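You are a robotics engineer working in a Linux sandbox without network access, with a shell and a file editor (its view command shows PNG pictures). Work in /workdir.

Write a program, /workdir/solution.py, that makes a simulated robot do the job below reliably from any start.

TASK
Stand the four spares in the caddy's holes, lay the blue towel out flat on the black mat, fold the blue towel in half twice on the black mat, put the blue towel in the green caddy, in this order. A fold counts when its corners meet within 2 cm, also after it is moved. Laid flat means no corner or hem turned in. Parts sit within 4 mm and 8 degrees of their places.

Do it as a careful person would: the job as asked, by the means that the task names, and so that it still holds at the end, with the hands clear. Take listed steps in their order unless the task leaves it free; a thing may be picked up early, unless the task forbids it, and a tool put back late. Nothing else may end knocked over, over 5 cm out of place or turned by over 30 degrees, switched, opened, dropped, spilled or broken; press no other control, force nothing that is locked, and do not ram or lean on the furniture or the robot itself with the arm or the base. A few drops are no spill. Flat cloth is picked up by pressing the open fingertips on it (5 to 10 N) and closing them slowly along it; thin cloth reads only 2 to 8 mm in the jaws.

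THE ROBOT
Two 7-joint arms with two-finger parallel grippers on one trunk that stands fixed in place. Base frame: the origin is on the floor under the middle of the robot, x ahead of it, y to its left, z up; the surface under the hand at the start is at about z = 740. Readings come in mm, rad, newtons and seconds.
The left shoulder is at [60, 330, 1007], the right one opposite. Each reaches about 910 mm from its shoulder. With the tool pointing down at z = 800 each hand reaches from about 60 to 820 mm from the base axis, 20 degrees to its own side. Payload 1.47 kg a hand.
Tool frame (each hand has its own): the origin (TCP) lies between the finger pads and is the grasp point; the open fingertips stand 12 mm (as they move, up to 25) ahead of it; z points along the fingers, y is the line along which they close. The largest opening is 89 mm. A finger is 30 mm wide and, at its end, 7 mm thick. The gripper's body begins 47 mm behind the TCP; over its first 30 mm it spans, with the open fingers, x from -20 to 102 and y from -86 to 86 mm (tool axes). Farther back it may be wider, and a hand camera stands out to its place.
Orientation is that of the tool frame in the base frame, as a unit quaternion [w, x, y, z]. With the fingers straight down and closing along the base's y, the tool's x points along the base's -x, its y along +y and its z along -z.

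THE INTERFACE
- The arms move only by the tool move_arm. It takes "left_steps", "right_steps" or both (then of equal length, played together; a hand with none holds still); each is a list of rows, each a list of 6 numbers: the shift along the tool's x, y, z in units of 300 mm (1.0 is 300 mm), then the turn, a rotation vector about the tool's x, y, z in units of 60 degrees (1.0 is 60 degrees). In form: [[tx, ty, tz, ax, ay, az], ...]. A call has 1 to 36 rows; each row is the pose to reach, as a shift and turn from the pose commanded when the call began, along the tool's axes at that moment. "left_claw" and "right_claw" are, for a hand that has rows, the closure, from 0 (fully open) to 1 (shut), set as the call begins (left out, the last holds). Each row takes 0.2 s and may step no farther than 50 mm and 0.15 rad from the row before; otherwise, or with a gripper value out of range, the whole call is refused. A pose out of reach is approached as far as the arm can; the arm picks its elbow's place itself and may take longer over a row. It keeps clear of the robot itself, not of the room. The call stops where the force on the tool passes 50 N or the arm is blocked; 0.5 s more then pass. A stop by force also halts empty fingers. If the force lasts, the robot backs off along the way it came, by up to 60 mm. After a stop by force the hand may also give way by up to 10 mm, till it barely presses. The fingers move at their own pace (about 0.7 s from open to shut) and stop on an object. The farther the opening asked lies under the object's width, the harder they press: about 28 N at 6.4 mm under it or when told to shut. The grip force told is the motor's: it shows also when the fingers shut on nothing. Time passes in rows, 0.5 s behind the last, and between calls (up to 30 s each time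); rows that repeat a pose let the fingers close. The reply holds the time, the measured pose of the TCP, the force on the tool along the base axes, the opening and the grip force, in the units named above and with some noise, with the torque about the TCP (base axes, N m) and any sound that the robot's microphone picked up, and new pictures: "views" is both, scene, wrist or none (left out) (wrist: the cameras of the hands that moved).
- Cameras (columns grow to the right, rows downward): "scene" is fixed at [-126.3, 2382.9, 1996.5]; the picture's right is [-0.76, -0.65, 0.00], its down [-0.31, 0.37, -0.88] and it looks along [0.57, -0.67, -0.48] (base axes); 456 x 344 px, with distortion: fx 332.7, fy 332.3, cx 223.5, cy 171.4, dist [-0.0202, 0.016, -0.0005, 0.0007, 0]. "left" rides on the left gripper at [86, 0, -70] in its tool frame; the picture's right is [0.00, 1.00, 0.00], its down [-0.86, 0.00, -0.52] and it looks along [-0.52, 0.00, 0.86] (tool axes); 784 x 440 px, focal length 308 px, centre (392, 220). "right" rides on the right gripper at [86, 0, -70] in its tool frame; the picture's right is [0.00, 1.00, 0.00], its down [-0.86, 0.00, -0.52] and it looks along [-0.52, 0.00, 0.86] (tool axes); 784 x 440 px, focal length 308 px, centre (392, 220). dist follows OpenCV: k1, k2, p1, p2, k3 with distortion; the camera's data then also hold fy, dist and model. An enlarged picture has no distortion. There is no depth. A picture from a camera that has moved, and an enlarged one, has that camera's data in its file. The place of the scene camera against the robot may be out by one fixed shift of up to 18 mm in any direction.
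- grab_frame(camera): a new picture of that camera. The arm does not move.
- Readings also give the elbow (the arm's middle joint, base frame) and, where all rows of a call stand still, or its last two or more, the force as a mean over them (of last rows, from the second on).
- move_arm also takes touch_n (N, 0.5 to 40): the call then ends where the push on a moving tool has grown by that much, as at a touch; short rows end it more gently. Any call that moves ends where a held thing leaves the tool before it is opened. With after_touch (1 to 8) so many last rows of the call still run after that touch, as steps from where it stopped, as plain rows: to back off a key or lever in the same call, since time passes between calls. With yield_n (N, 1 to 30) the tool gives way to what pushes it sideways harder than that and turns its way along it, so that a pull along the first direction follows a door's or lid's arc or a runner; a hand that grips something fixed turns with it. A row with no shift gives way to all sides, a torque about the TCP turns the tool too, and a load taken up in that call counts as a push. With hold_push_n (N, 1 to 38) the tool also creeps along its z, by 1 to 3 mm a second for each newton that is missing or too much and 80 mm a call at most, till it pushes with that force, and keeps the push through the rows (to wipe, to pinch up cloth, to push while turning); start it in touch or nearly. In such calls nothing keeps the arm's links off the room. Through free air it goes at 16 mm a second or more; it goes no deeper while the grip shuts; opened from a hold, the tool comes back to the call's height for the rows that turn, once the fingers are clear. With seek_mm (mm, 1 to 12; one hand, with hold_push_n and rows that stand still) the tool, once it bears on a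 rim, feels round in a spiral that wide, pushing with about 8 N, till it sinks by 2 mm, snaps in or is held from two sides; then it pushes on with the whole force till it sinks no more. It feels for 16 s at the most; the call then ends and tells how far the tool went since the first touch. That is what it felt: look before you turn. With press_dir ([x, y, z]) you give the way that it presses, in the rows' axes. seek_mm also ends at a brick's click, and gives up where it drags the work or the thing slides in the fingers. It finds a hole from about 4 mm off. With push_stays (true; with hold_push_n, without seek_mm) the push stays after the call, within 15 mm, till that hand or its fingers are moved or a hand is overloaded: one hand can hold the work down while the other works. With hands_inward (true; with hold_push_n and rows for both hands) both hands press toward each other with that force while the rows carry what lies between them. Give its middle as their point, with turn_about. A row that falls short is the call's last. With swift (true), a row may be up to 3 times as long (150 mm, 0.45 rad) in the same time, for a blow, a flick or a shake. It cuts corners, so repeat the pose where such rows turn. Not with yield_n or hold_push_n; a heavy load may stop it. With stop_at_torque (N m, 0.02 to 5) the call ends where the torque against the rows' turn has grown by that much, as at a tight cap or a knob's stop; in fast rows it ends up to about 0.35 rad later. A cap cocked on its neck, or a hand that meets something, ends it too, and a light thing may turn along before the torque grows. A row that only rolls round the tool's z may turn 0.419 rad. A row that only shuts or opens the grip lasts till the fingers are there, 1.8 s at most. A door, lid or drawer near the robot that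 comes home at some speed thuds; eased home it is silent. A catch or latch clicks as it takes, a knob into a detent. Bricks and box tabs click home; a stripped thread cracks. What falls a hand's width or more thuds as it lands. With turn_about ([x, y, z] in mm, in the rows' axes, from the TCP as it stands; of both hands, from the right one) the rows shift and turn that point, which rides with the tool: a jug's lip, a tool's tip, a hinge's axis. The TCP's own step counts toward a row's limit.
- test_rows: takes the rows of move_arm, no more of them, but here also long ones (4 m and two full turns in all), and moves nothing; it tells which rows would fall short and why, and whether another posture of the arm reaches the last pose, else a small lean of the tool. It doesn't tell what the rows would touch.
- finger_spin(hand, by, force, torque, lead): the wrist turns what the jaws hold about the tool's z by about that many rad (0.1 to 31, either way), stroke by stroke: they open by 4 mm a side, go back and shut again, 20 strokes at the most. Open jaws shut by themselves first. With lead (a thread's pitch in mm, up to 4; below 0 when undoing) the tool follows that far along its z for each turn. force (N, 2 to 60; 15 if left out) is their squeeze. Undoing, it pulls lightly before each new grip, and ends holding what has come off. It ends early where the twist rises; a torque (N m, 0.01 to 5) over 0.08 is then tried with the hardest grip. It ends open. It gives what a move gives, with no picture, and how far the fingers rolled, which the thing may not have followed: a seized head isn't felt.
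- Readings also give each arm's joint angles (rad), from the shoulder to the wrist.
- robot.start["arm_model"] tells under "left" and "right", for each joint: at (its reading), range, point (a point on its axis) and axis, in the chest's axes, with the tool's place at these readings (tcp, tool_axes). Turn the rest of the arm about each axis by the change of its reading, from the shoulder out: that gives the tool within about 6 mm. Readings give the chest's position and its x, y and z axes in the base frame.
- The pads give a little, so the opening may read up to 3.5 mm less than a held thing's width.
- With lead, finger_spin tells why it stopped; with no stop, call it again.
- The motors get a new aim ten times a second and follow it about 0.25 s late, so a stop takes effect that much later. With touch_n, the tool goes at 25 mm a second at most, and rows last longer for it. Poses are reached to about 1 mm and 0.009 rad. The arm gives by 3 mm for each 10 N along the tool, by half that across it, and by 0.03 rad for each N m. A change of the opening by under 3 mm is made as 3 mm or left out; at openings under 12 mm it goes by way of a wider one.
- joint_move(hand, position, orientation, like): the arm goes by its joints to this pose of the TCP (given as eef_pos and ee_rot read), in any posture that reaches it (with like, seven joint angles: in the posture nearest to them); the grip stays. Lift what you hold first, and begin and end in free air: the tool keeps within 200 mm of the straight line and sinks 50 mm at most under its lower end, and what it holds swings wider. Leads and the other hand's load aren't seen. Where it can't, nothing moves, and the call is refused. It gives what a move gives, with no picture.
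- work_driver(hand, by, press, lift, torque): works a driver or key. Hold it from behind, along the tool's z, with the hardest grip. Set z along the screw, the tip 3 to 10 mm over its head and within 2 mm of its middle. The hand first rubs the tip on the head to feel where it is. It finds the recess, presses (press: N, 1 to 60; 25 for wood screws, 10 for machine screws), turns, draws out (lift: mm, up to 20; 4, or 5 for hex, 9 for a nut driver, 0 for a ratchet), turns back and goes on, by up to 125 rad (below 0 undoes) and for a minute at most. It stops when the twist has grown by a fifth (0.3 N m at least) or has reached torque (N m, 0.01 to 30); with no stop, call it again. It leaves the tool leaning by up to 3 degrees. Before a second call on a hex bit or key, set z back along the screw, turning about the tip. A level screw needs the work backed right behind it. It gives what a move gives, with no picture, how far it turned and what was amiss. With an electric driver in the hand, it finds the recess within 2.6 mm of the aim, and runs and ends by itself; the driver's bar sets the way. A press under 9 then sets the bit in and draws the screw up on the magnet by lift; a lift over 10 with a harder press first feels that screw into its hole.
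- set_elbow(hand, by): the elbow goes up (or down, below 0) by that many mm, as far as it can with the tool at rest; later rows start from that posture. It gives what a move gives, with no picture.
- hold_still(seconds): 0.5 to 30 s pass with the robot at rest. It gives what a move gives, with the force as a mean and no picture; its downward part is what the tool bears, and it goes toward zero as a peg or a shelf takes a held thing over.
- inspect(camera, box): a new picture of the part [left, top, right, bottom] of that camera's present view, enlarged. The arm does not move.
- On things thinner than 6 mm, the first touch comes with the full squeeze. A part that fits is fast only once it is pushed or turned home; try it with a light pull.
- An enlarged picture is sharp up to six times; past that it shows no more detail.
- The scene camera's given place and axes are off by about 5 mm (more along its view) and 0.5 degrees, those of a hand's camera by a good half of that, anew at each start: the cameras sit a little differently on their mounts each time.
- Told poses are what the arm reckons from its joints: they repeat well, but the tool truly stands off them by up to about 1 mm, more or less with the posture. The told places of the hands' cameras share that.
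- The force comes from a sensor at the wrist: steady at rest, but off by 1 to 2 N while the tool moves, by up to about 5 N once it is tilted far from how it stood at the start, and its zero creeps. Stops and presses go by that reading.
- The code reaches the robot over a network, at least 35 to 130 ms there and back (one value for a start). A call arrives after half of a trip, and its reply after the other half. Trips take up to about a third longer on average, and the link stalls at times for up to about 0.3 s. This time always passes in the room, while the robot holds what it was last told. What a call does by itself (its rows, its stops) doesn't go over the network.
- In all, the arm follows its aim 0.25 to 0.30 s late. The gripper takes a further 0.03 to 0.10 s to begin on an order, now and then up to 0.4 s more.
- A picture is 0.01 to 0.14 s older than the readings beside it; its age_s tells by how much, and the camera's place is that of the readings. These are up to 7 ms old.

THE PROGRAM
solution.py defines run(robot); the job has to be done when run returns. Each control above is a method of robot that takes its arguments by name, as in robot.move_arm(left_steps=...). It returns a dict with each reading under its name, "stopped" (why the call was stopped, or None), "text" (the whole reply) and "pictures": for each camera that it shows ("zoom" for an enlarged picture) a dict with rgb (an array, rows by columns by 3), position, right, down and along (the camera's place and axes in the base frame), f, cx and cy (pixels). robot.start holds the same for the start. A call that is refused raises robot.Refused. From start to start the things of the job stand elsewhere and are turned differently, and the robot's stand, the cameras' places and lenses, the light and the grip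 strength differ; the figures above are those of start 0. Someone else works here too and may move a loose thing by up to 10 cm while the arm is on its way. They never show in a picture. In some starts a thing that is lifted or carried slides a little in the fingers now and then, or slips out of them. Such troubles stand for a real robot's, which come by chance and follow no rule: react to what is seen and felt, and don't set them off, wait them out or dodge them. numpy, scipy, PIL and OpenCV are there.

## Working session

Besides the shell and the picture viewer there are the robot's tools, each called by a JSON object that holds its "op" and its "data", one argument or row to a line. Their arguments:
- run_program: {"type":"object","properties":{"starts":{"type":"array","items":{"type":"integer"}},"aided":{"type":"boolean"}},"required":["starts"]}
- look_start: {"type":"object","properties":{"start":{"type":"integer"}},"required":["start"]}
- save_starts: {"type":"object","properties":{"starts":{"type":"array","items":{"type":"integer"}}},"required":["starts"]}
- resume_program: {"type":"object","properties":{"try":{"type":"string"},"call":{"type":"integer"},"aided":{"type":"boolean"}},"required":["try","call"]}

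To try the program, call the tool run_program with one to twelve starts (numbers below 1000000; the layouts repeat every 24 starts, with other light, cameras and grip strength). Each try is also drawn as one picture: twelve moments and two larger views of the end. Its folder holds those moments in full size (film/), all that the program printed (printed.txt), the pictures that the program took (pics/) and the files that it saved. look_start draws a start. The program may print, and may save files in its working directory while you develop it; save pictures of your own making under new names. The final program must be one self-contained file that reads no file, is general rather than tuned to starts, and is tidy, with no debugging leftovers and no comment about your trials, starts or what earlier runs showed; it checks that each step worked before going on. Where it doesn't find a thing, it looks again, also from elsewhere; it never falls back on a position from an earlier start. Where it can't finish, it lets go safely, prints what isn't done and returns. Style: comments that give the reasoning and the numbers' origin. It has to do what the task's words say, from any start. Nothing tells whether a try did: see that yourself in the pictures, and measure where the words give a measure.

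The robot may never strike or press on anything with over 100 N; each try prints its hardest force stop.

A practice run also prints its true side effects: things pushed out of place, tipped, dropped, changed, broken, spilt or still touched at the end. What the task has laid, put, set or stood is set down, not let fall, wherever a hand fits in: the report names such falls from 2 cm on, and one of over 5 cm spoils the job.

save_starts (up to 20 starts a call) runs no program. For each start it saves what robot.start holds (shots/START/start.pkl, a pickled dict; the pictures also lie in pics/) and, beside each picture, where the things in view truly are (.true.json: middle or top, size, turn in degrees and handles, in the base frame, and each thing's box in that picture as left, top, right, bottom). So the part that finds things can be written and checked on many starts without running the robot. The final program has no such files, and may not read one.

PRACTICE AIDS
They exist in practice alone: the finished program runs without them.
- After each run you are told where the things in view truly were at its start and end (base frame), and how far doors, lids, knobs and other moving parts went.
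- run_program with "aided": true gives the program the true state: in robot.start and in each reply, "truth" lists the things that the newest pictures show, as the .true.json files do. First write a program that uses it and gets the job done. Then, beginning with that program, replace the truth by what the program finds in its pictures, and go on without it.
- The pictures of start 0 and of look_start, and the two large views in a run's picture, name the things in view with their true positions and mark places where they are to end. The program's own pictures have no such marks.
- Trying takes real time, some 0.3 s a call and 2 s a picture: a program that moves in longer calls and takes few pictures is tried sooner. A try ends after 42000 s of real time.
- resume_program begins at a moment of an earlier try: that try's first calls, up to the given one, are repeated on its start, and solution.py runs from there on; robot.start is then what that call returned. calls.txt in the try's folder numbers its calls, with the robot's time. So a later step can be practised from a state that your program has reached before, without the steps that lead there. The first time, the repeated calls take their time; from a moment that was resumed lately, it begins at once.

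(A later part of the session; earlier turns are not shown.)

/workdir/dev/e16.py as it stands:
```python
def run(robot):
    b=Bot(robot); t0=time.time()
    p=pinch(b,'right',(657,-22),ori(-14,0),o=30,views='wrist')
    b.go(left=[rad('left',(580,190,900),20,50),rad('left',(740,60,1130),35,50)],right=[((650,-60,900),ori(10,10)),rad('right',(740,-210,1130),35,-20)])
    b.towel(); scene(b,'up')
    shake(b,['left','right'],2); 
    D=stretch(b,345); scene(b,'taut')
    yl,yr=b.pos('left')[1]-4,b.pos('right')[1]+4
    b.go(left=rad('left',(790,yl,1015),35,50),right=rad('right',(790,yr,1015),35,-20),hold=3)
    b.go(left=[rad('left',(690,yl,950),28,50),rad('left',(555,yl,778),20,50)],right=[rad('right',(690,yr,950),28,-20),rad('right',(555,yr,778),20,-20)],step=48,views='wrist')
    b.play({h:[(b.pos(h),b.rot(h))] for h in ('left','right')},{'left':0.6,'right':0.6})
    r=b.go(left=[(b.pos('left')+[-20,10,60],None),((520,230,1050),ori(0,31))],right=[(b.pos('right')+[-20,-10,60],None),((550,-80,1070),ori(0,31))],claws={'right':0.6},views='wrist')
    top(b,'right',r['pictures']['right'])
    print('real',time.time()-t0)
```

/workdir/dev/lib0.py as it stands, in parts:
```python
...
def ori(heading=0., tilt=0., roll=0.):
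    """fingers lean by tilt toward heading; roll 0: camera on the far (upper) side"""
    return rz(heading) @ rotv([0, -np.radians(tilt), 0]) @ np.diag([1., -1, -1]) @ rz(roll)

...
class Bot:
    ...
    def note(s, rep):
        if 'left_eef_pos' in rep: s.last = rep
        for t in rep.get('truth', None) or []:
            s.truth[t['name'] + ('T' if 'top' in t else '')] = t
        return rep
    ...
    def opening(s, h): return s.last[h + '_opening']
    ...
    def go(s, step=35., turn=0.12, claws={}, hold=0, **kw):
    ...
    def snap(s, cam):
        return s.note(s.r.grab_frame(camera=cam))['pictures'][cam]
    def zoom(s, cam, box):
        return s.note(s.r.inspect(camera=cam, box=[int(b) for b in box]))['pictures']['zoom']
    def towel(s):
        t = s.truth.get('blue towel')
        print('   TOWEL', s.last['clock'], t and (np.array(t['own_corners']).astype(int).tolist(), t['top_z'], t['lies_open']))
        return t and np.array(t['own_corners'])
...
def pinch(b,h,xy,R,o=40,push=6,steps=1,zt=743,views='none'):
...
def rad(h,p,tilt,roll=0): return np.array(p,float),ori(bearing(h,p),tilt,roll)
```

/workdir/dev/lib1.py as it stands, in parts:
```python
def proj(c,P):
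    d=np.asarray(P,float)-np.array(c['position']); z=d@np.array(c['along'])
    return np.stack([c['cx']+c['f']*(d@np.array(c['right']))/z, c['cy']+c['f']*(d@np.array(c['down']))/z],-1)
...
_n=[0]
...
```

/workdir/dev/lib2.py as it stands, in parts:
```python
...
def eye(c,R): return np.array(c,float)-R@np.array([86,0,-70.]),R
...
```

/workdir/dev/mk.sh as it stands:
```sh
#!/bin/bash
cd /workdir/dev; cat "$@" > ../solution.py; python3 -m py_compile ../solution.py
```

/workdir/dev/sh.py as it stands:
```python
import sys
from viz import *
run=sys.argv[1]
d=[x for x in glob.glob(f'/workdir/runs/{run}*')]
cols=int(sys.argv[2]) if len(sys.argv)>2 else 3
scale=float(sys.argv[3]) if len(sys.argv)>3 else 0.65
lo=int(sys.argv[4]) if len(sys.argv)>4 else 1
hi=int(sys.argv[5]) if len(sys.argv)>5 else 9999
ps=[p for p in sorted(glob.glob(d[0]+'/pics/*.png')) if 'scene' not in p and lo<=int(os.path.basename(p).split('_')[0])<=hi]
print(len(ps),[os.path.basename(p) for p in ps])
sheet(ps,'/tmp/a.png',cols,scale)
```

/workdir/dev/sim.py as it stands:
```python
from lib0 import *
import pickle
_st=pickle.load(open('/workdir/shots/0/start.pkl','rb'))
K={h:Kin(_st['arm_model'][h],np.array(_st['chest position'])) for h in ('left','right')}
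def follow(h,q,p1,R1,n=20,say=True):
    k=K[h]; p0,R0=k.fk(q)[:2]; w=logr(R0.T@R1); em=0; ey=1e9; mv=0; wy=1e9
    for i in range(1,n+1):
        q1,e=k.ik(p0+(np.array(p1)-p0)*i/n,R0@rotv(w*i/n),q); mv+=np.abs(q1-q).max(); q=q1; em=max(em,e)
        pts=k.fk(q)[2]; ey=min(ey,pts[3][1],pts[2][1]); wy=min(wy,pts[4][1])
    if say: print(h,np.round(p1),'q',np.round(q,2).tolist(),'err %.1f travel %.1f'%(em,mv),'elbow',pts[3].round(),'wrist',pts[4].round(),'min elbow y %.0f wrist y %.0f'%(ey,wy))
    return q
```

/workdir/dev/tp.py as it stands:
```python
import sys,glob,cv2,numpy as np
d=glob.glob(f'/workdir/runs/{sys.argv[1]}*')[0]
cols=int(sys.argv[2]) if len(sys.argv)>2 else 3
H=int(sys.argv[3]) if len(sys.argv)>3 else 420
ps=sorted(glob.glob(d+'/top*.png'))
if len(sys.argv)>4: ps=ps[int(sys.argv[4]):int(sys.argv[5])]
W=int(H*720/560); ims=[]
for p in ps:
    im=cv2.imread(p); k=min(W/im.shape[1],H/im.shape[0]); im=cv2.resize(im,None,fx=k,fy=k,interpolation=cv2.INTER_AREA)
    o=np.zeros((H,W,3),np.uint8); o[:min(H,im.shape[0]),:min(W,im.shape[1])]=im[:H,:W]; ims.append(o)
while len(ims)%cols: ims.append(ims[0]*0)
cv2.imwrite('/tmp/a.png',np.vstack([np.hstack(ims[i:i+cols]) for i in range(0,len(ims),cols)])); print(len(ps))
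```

View /tmp/a.png

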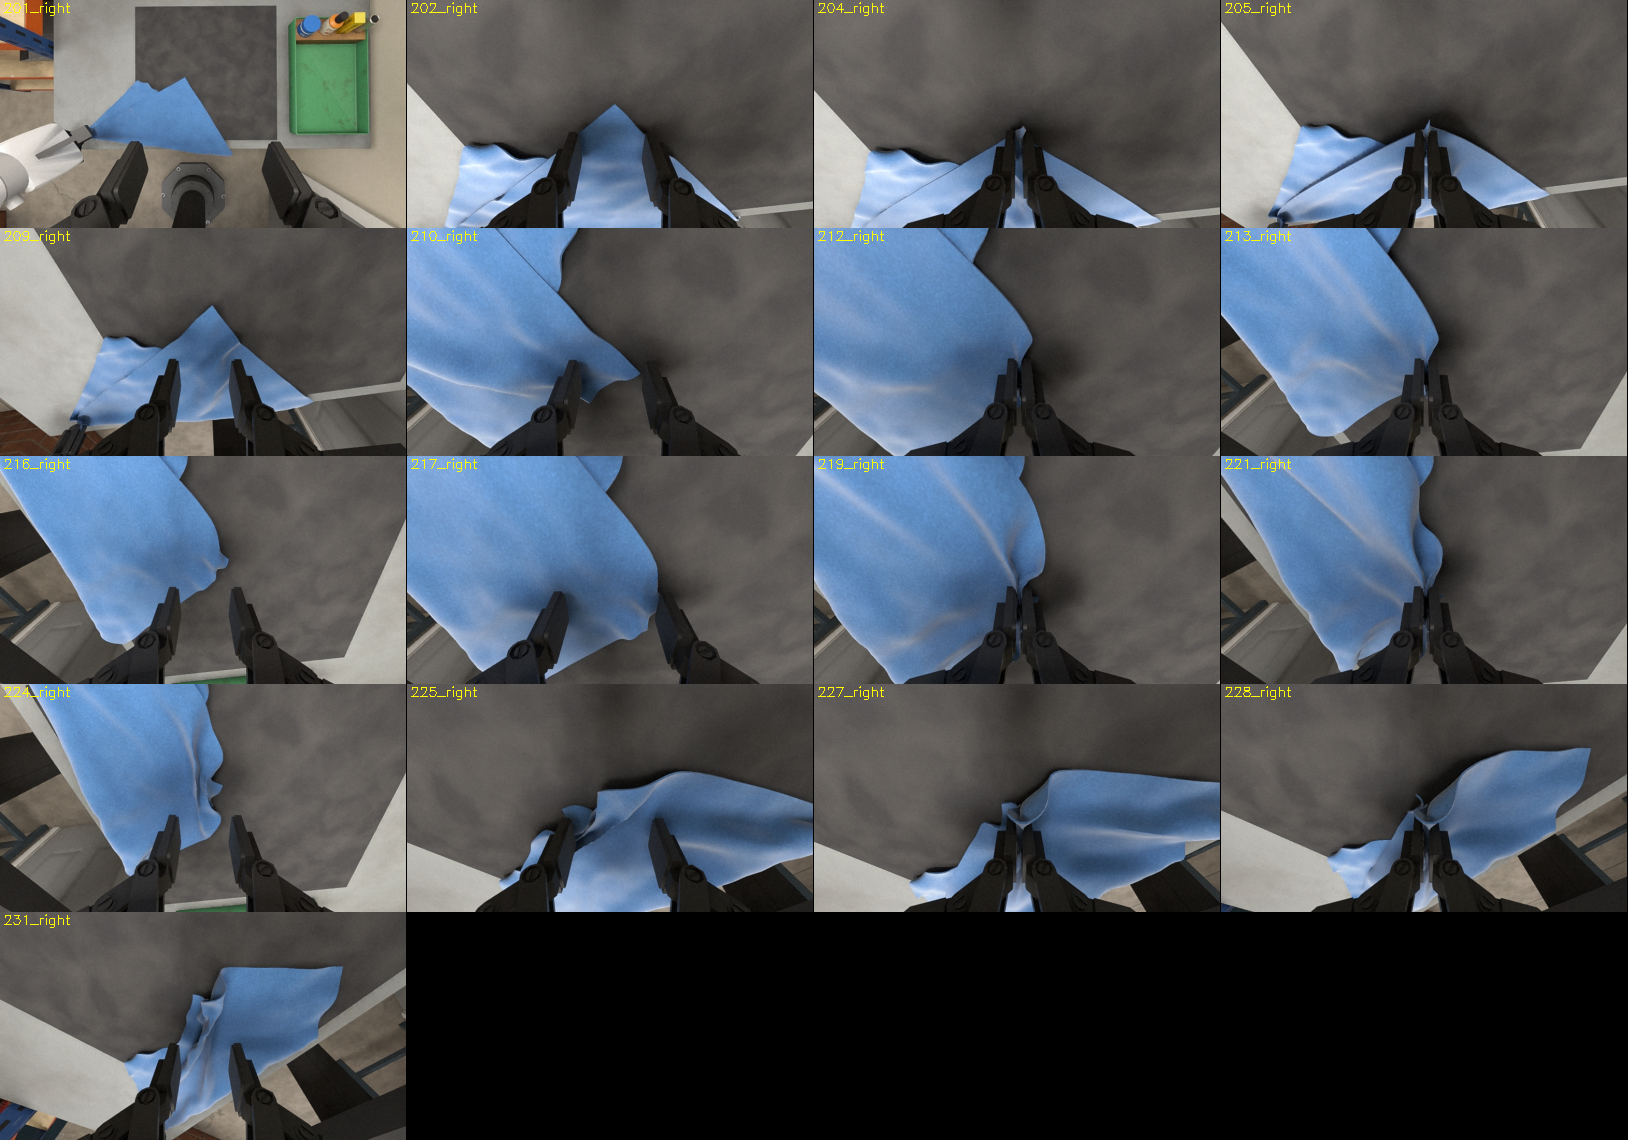

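```bash
cd /workdir/dev; python3 - <<'EOF'
s=open('e16.py').read()
s=s.replace("p=pinch(b,'right',(657,-22),ori(-14,0),o=30,views='wrist')","p=pinch(b,'right',(648.5,-20),ori(-14,0),o=44,push=9,views='wrist')\n    b.go(right=(p+[0,0,40],None)); print(b.opening('right'))\n    if b.opening('right')<0.8: return")
s=s.replace("((650,-60,900),ori(10,10))","((650,-60,900),ori(10,15))")
open('e16.py','w').write(s)
EOF
./mk.sh lib0.py lib1.py lib2.py e16.py; cat > both.sh <<'EOF'
#!/bin/bash
cd /workdir/dev; python3 sh.py $1 ${2:-3} ${3:-0.68} ${4:-1} >/dev/null; cp /tmp/a.png /tmp/b.png; python3 tp.py $1 3 420; python3 -c "
import cv2,numpy as np
a=cv2.imread('/tmp/a.png');b=cv2.imread('/tmp/b.png');w=min(a.shape[1],b.shape[1]);cv2.imwrite('/tmp/a.png',np.vstack([a[:,:w],b[:,:w]]))"; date
EOF
chmod +x both.sh; sed -i "s/if 'scene' not in p and/if 'scene' not in p and 'zoom' not in p and/" sh.py
```

```text
(no output)
```

{"op": "resume_program", "data": {
  "try": "019_start0",
  "call": 149,
  "aided": true
}}

```text
start 0: the program ran to its end; ended at 336 s after 14 calls; force stops 0; side effects: none; picture: runs/022_start0/film.png
truly, at the start (base frame, mm): grease pot middle [671.0, -43.0, 770.0], turned -97.0 degrees; oil phial middle [623.0, -106.0, 785.0], turned -69.0 degrees; plug carton middle [727.0, -104.0, 780.0], turned -80.0 degrees; tube spanner middle [583.0, -192.0, 778.0], turned -89.0 degrees; blue towel middle [727.0, 218.0, 759.0], its own corners [[699.0, 221.0, 741.0], [672.0, 152.0, 765.0], [665.0, 182.0, 772.0], [830.0, 277.0, 741.0]], 23% lying open; black mat top [690.0, -85.0, 743.0], turned -90.0 degrees; green caddy top [648.0, -405.0, 744.0], turned -90.0 degrees; green caddy middle [675.0, -405.0, 757.0], turned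 -90.0 degrees
truly, at the end (base frame, mm): grease pot middle [793.0, -340.0, 771.0], turned -102.0 degrees; oil phial middle [793.0, -391.0, 786.0], turned -77.0 degrees; plug carton middle [794.0, -434.0, 781.0], turned -90.0 degrees; tube spanner middle [794.0, -473.0, 779.0], turned -108.0 degrees; blue towel middle [672.0, -83.0, 745.0], its own corners [[556.0, 72.0, 772.0], [776.0, 78.0, 744.0], [796.0, -265.0, 744.0], [546.0, -254.0, 760.0]], 96% lying open; black mat top [690.0, -85.0, 743.0], turned -90.0 degrees; green caddy top [647.0, -406.0, 744.0], turned -90.0 degrees
t=310.4 right at [649.3 -19.6 767.9] err [0.8 0.4 9.5] 0.3deg open 44.5 F [-0.1  0.2  0.4] q [0.01, 1.08, 0.78, 1.23, -0.76, 1.12, 1.09] stop=stopped in row 5 (right hand): the force on the tool changed by as much as was asked; the 
  touch at 744.5228679167442 [-0.1  0.2  0.4]
t=316.1 grip right 1.0 open 2.9 f 4.2 F [-0.5 -0.8  9. ] at [650.9 -19.4 768.6] stop=None
t=317.1 right at [646.2 -21.  798.9] err [-2.3 -1.  -7.5] 0.3deg open 2.9 F [-0.5  0.4 -0.6] q [0.0, 1.02, 0.79, 1.24, -0.73, 1.16, 1.07] stop=None
2.9
  elbow [328.9, -292.0, 1128.7] -> [308.0, -253.9, 1152.1] 1.2 s
   TOWEL 322.4 ([[751, 41, 1124], [810, 63, 905], [781, -249, 893], [766, -195, 1134]], 1134.0, 0.2)
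   TOWEL 322.4 ([[751, 41, 1123], [804, 71, 904], [785, -248, 893], [766, -195, 1134]], 1134.0, 0.2)
t=327.0 left at [ 738.   86. 1130.] err [ -0.6 -11.   -0.6] 0.2deg open 2.3 F [ 0.3 -1.7 -0.2] q [-0.2, 0.53, 0.78, 1.25, -0.48, 0.9, -0.68] stop=stopped in row 8 (right hand): the force on the tool changed by as much as was asked; the 
t=327.0 right at [ 739.4 -236.8 1129.5] err [-0.4 11.1 -0.3] 0.1deg open 2.9 F [ 0.5  1.1 -0.5] q [-0.36, 0.33, 0.6, 1.47, -0.23, 0.79, -0.26] stop=stopped in row 8 (right hand): the force on the tool changed by as much as was asked; the 
  span 323 2.3 2.9
   TOWEL 327.0 ([[750, 68, 1123], [776, 73, 898], [761, -264, 891], [766, -222, 1135]], 1135.0, 0.13)
   TOWEL 336.1 ([[556, 72, 772], [776, 78, 744], [796, -265, 744], [546, -254, 760]], 772.0, 0.96)
  outline [[775, 85], [581, 88], [554, 76], [544, 57], [544, -262], [793, -266], [799, -201], [795, 59]] side 295
real 101.36791944503784
```

```bash
cd /workdir/dev; ./both.sh 022 3 0.68 202
```

```text
3
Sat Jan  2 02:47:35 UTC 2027
```

View /tmp/a.png

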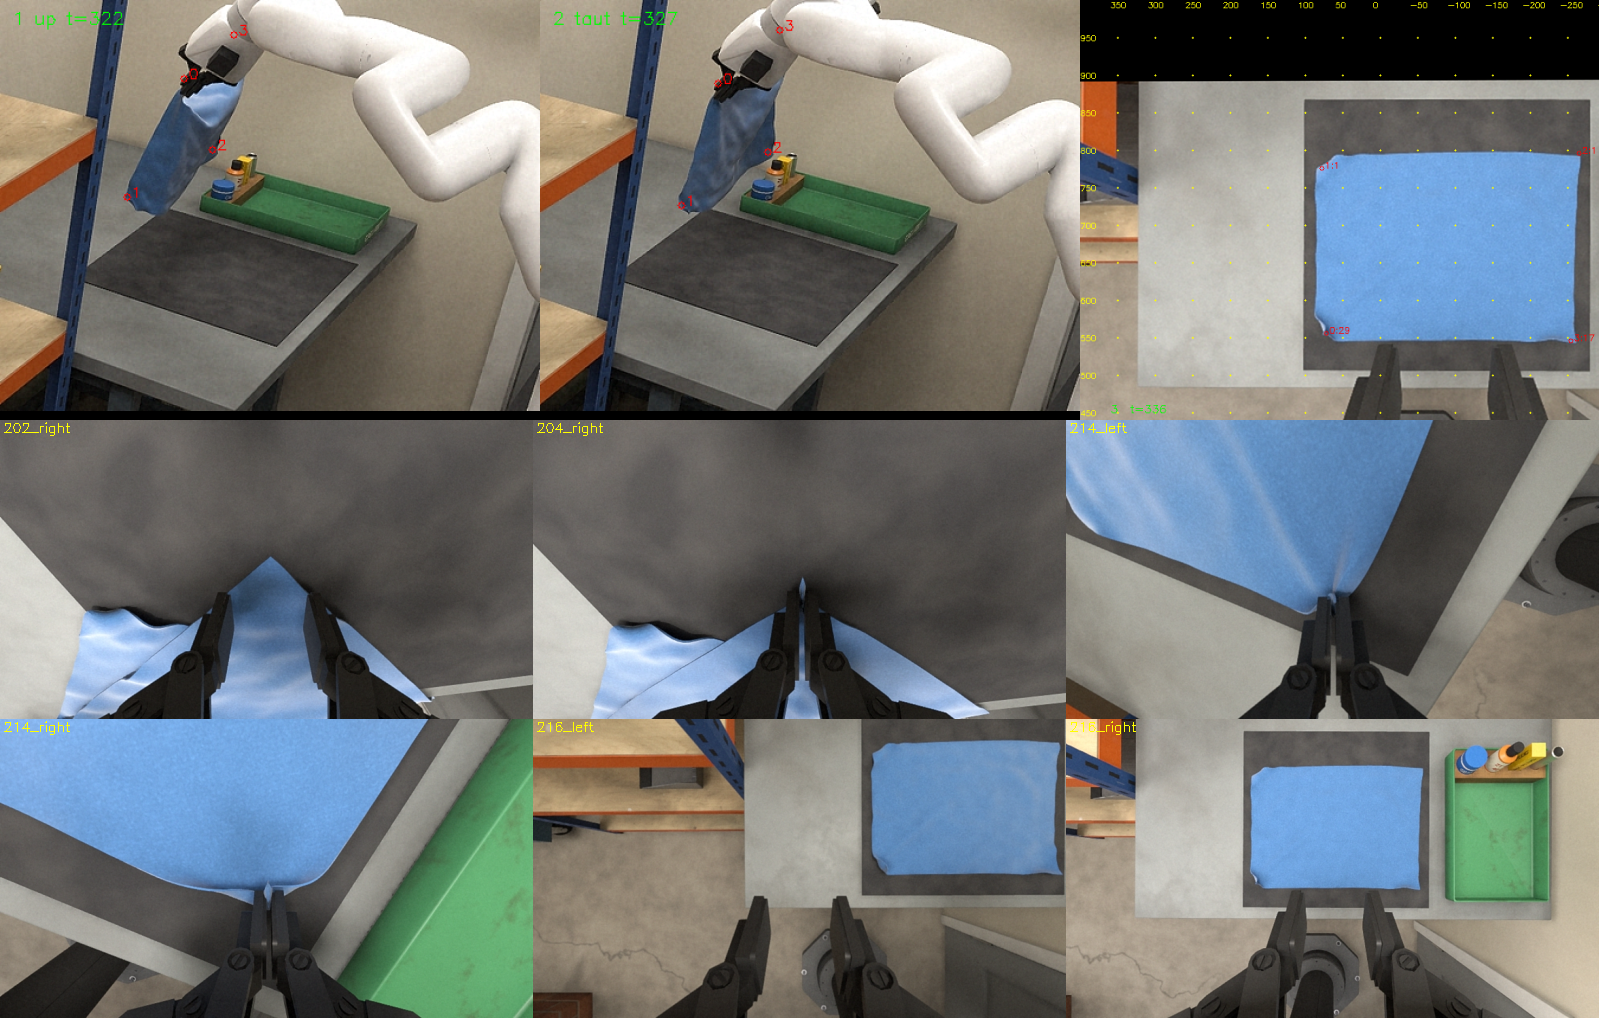

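```bash
cd /workdir/dev; tail -1 ../runs/022_start0/calls.txt; cat >> lib2.py <<'EOF'
def close(b,h,xy,name='',w=60):
    c=b.last.get('pictures',{}).get(h) or b.cam[h]
    u,v=proj(c,[*xy,750]); z=b.zoom(h,[max(0,u-w*1.29),max(0,v-w),min(784,u+w*1.29),min(440,v+w)]); o=z['rgb'][:,:,::-1].copy()
    _n[0]+=1; cv2.putText(o,'%d %s'%(_n[0],name),(10,20),0,0.6,(0,255,0)); cv2.imwrite('top%02d.png'%_n[0],o)
def keep(c,name=''):
    o=c['rgb'][:,:,::-1].copy(); _n[0]+=1; cv2.putText(o,'%d %s'%(_n[0],name),(10,20),0,0.6,(0,255,0)); cv2.imwrite('top%02d.png'%_n[0],o)
EOF
cat > e18.py <<'EOF'
def run(robot):
    b=Bot(robot); t0=time.time()
    def look(h,xy,name):
        c=b.go(**{h:eye([xy[0]-50,xy[1],880],ori(0,45))},claws={h:0},views='wrist')['pictures'][h]; keep(c,name); b.towel()
    b.go(right=((550,-230,950),ori(0,31)))
    look('left',(776,78),'c1'); look('left',(556,72),'c0'); look('right',(546,-254),'c3')
    b.note(robot.hold_still(seconds=20)); b.snap('right'); b.towel(); print('real',time.time()-t0)
    # plain press on c3
    R=ori(45,0); p=np.array([553,-250,743+24.])
    b.go(right=(p+[0,0,40],R),claws={'right':1}); b.go(right=(p+[0,0,8],R)); b.go(right=(p-[0,0,6],R),step=5,touch_n=5)
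    b.note(robot.hold_still(seconds=1)); b.go(right=(p+[0,0,60],R)); look('right',(546,-254),'c3 pressed')
    # floating stroke on c0
    R=ori(-45,0); a=np.array([595,35,743+24+3.5]); e=np.array([530,100,743+24+3.5])
    b.go(left=(a+[0,0,40],R),claws={'left':1}); b.go(left=(a,R),hold=1); b.go(left=[(e,R),(e+[0,0,50],R)],step=12); look('left',(556,72),'c0 stroked')
    print('real',time.time()-t0)
EOF
./mk.sh lib0.py lib1.py lib2.py e18.py
```

```text
163 336.1 s move_arm
```

{"op": "resume_program", "data": {
  "try": "022_start0",
  "call": 163,
  "aided": true
}}

```text
start 0: the program ran to its end; ended at 388 s after 16 calls; force stops 0; side effects: none; picture: runs/023_start0/film.png
truly, at the start (base frame, mm): grease pot middle [671.0, -43.0, 770.0], turned -97.0 degrees; oil phial middle [623.0, -106.0, 785.0], turned -69.0 degrees; plug carton middle [727.0, -104.0, 780.0], turned -80.0 degrees; tube spanner middle [583.0, -192.0, 778.0], turned -89.0 degrees; blue towel middle [727.0, 218.0, 759.0], its own corners [[699.0, 221.0, 741.0], [672.0, 152.0, 765.0], [665.0, 182.0, 772.0], [830.0, 277.0, 741.0]], 23% lying open; black mat top [690.0, -85.0, 743.0], turned -90.0 degrees; green caddy top [648.0, -405.0, 744.0], turned -90.0 degrees; green caddy middle [675.0, -405.0, 757.0], turned -90.0 degrees
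truly, at the end (base frame, mm): grease pot middle [793.0, -340.0, 771.0], turned -102.0 degrees; blue towel middle [672.0, -83.0, 745.0], its own corners [[542.0, 96.0, 748.0], [776.0, 78.0, 744.0], [796.0, -265.0, 744.0], [542.0, -256.0, 750.0]], 98% lying open; black mat top [690.0, -85.0, 743.0], turned -90.0 degrees; green caddy top [647.0, -406.0, 744.0], turned -90.0 degrees; green caddy middle [674.0, -405.0, 757.0], turned -90.0 degrees
   TOWEL 341.5 ([[556, 72, 772], [776, 78, 744], [796, -265, 744], [546, -254, 760]], 772.0, 0.96)
   TOWEL 343.5 ([[556, 72, 772], [776, 78, 744], [796, -265, 744], [546, -254, 760]], 772.0, 0.96)
   TOWEL 346.1 ([[556, 72, 772], [776, 78, 744], [796, -265, 744], [546, -254, 760]], 772.0, 0.96)
   TOWEL 366.7 ([[556, 72, 772], [776, 78, 744], [796, -265, 744], [546, -254, 760]], 772.0, 0.96)
real 19.230015516281128
t=372.5 right at [ 553.2 -250.1  769.4] err [ 0.2 -0.1  8.4] 0.4deg open 0.0 F [-0.6  0.   0.7] q [-2.44, -1.12, 2.1, 1.44, -2.14, -1.18, 1.86] stop=stopped in row 3 (right hand): the force on the tool changed by as much as was asked; the 
   TOWEL 377.8 ([[556, 72, 772], [776, 78, 744], [796, -265, 744], [542, -256, 750]], 772.0, 0.96)
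   TOWEL 388.2 ([[542, 96, 748], [776, 78, 744], [796, -265, 744], [542, -256, 750]], 753.0, 0.98)
real 47.30324935913086
```

```bash
cd /workdir/dev; python3 sh.py 023 2 1.0
```

```text
8 ['217_left.png', '217_right.png', '219_left.png', '221_left.png', '222_right.png', '225_right.png', '231_right.png', '235_left.png']
```

View /tmp/a.png

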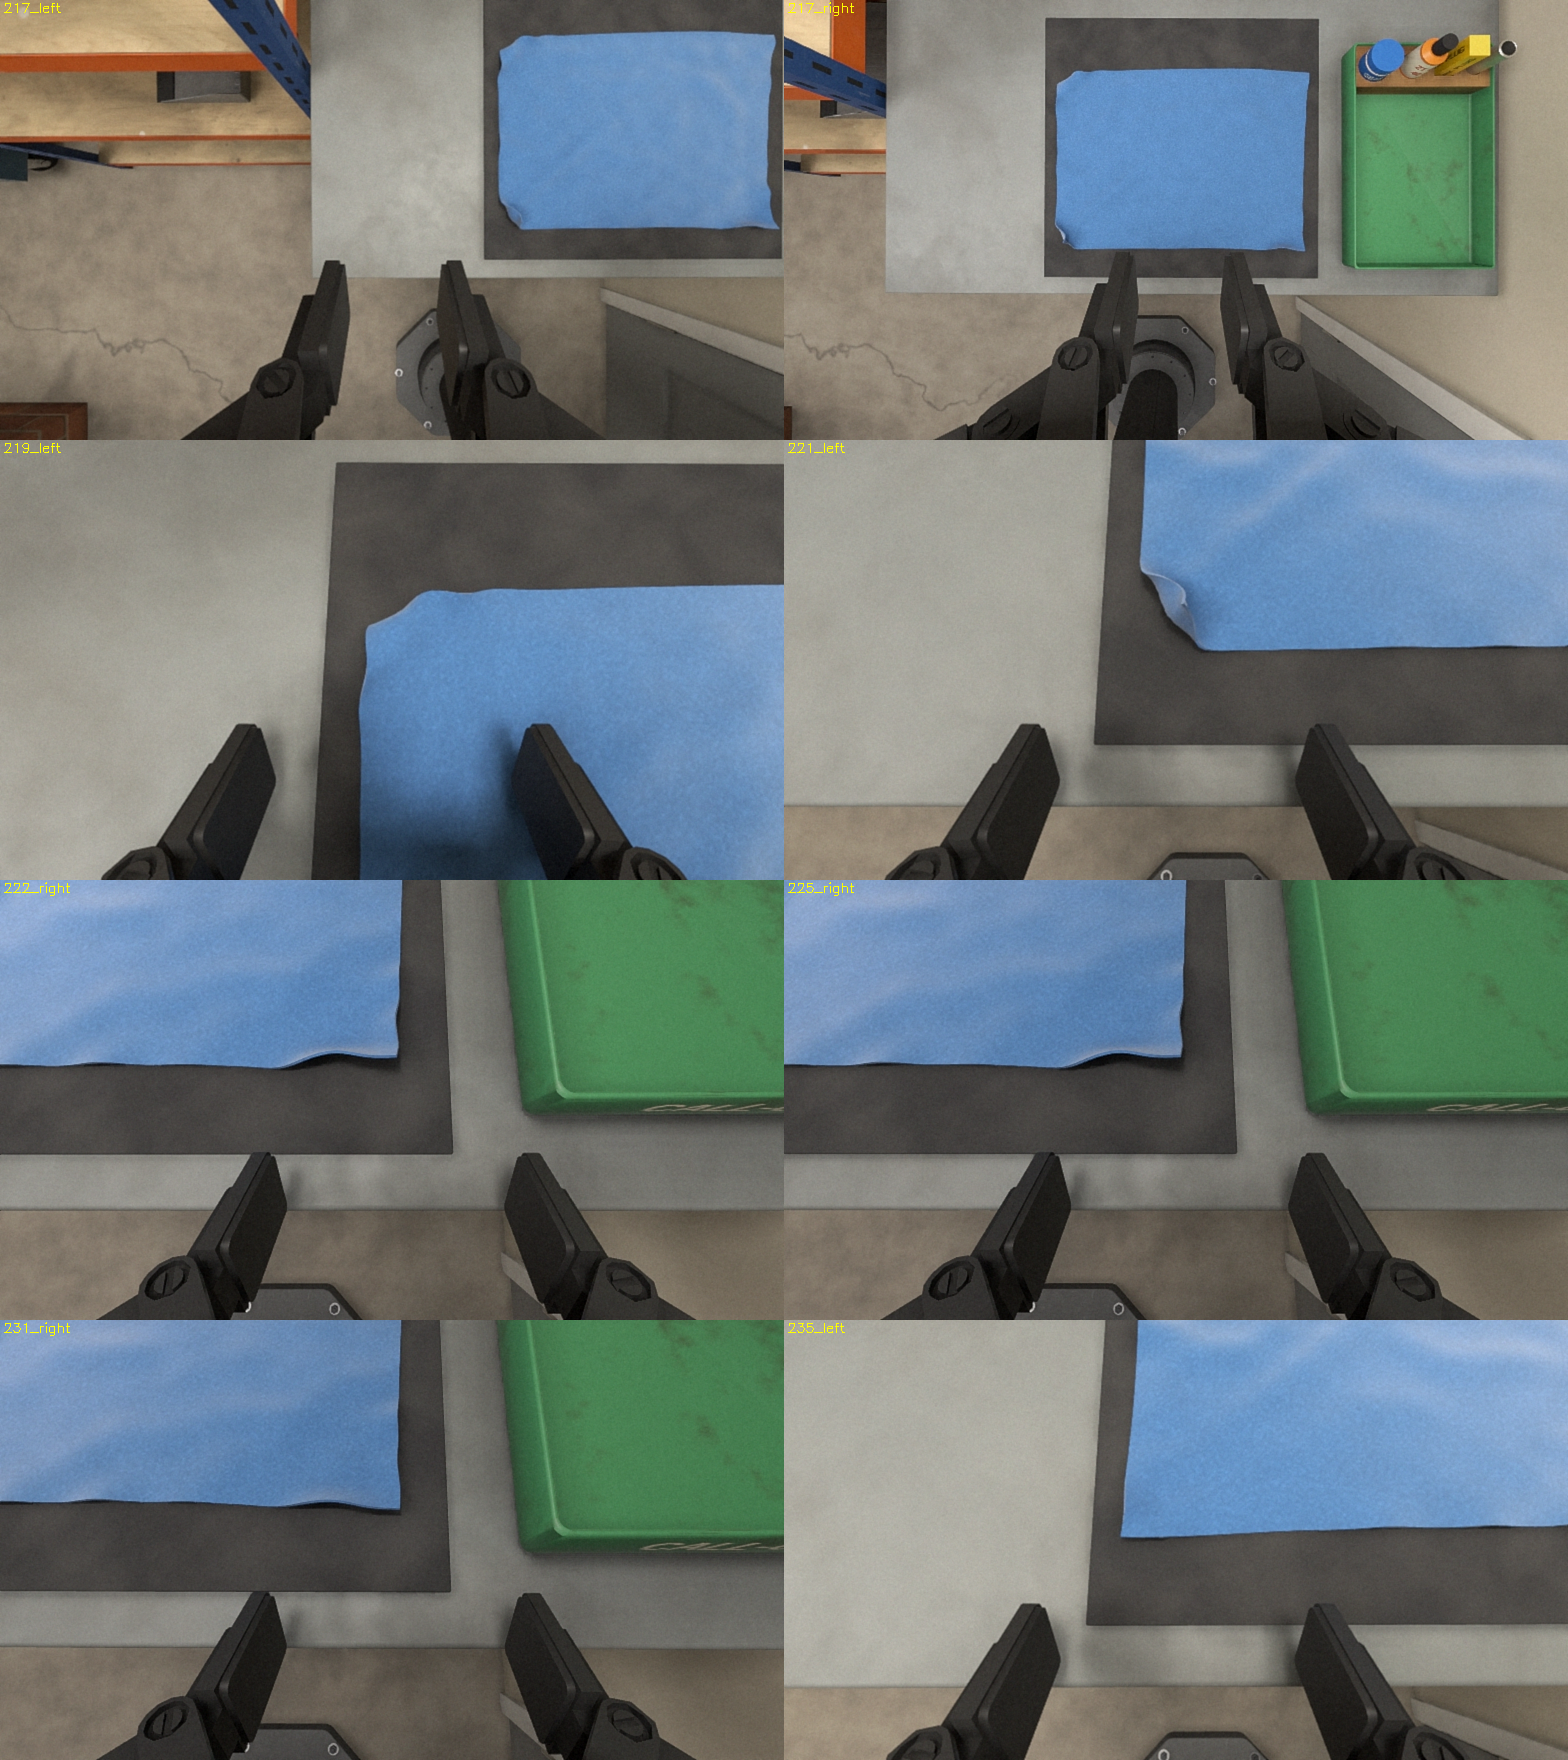

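```bash
cd /workdir/dev; cat > k7.py <<'EOF'
from sim import *
def seq(h,q,pts):
    for p,t,r in pts: q=follow(h,q,*rad(h,p,t,r))
    return q
L=410
def arc(a,L,mid): 
    v=0.45*L*np.array([0,np.sin(np.radians(a)),np.cos(np.radians(a))]); return np.array(mid)+v,np.array(mid)-v
print('right receives, then holds')
q=np.array([0.4,0.7,0,2.15,0,-1.35,0]); q=seq('right',q,[((660,-110,1010),92,0)])
for a,mid,t,r in [(30,(670,-90,1220),85,-30),(60,(670,-60,1250),80,-60),(90,(670,-30,1270),75,-90),(135,(670,0,1240),75,-135)]:
    q=seq('right',q,[(arc(a,L,mid)[1],t,r)])
q=seq('right',q,[((660,90,1420),80,-150)])
print('right goes to stretch')
for a,mid,t,r in [(150,(670,60,1220),80,-140),(120,(680,40,1180),70,-120),(90,(720,20,1100),50,-90)]:
    q=seq('right',q,[(arc(a,L,mid)[1],t,r)])
q=seq('right',q,[((770,-185,980),45,-90),((560,-185,790),40,-90)])
print('left receives')
q=np.array([0.4,0.7,0,2.15,0,-1.35,0]); q=seq('left',q,[((660,90,1010),92,0)])
for a,mid,t,r in [(150,(670,60,1220),85,30),(120,(680,40,1180),70,60),(90,(720,20,1100),50,90)]:
    q=seq('left',q,[(arc(a,L,mid)[0],t,r)])
q=seq('left',q,[((770,225,980),45,90),((560,225,790),40,90),((790,75,1015),45,90),((555,75,780),35,90)])
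EOF
python3 k7.py
```

```text
right receives, then holds
right [ 660. -110. 1010.] q [0.37, 0.59, -0.02, 2.21, 0.0, -1.26, 0.01] err 0.0 travel 0.1 elbow [ 253. -257. 1222.] wrist [ 431. -195.  925.] min elbow y -271 wrist y -195
right [ 670. -182. 1060.] q [0.42, 0.33, -0.2, 2.32, -0.03, -0.98, -0.45] err 0.1 travel 0.5 elbow [ 195. -282. 1268.] wrist [ 426. -248. 1006.] min elbow y -292 wrist y -248
right [ 670. -220. 1158.] q [0.48, 0.02, -0.3, 2.29, -0.01, -0.56, -1.03] err 0.1 travel 0.6 elbow [ 117. -318. 1299.] wrist [ 418. -267. 1126.] min elbow y -327 wrist y -267
right [ 670. -214. 1270.] q [0.16, -0.13, 0.03, 2.05, 0.05, -0.09, -1.61] err 0.2 travel 0.7 elbow [  74. -326. 1304.] wrist [ 416. -260. 1261.] min elbow y -341 wrist y -267
right [ 670. -130. 1370.] q [0.37, -0.05, -0.05, 1.68, -0.01, 0.21, -2.35] err 0.2 travel 0.7 elbow [  96. -319. 1302.] wrist [ 425. -211. 1361.] min elbow y -339 wrist y -258
right [ 660.   90. 1420.] q [0.53, 0.34, 0.11, 1.1, -0.09, 0.31, -2.56] err 0.2 travel 0.6 elbow [ 184. -251. 1266.] wrist [ 453.  -60. 1388.] min elbow y -334 wrist y -204
right goes to stretch
right [ 670.  -32. 1380.] q [0.42, 0.08, 0.03, 1.56, -0.01, 0.1, -2.43] err 0.1 travel 0.5 elbow [ 128. -298. 1295.] wrist [ 440. -145. 1348.] min elbow y -321 wrist y -145
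right [ 680. -120. 1272.] q [0.38, -0.02, -0.05, 1.86, -0.01, 0.08, -2.09] err 0.1 travel 0.4 elbow [ 104. -316. 1301.] wrist [ 436. -203. 1285.] min elbow y -333 wrist y -203
right [ 720. -164. 1100.] q [0.33, 0.17, -0.09, 1.87, 0.04, 0.23, -1.6] err 0.2 travel 0.5 elbow [ 158. -301. 1287.] wrist [ 489. -220. 1200.] min elbow y -332 wrist y -220
right [ 770. -185.  980.] q [0.26, 0.46, -0.06, 1.76, 0.1, 0.14, -1.65] err 0.0 travel 0.3 elbow [ 232. -287. 1246.] wrist [ 545. -225. 1101.] min elbow y -313 wrist y -225
right [ 560. -185.  790.] q [0.19, 0.42, 0.12, 2.54, 0.09, -0.52, -1.67] err 0.0 travel 0.8 elbow [ 223. -293. 1253.] wrist [ 350. -238.  930.] min elbow y -311 wrist y -238
left receives
left [ 660.   90. 1010.] q [0.39, 0.6, -0.01, 2.18, -0.0, -1.25, 0.0] err 0.0 travel 0.1 elbow [ 254.  251. 1219.] wrist [433. 181. 926.] min elbow y 241 wrist y 174
left [ 670.  152. 1060.] q [0.44, 0.34, -0.19, 2.29, -0.02, -0.97, -0.45] err 0.1 travel 0.5 elbow [ 197.  276. 1266.] wrist [ 429.  228. 1006.] min elbow y 253 wrist y 184
left [ 680.  200. 1088.] q [0.5, 0.11, -0.32, 2.27, -0.09, -0.45, -0.95] err 0.2 travel 0.6 elbow [ 139.  306. 1293.] wrist [ 429.  260. 1101.] min elbow y 278 wrist y 231
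left [ 720.  204. 1100.] q [-0.68, 0.23, 0.9, 1.88, -0.52, 0.27, -1.19] err 0.2 travel 1.7 elbow [ 164.  361. 1284.] wrist [ 495.  276. 1205.] min elbow y 307 wrist y 263
left [770. 225. 980.] q [-0.39, 0.52, 0.58, 1.73, -0.84, 0.24, -0.96] err 0.2 travel 0.3 elbow [ 242.  374. 1239.] wrist [ 560.  300. 1110.] min elbow y 362 wrist y 278
left [560. 225. 790.] q [-0.5, 0.42, 0.61, 2.24, -2.56, 0.17, 0.74] err 0.2 travel 1.9 elbow [ 214.  380. 1257.] wrist [ 455.  304. 1012.] min elbow y 329 wrist y 302
left [ 790.   75. 1015.] q [-0.15, 0.69, 0.64, 1.41, -0.78, 0.43, -1.09] err 0.2 travel 2.2 elbow [ 281.  332. 1207.] wrist [ 592.  181. 1142.] min elbow y 319 wrist y 181
left [555.  75. 780.] q [0.06, 0.52, 0.29, 2.05, -2.13, 0.02, 0.34] err 0.2 travel 1.7 elbow [ 248.  304. 1236.] wrist [480. 194. 997.] min elbow y 285 wrist y 183
```

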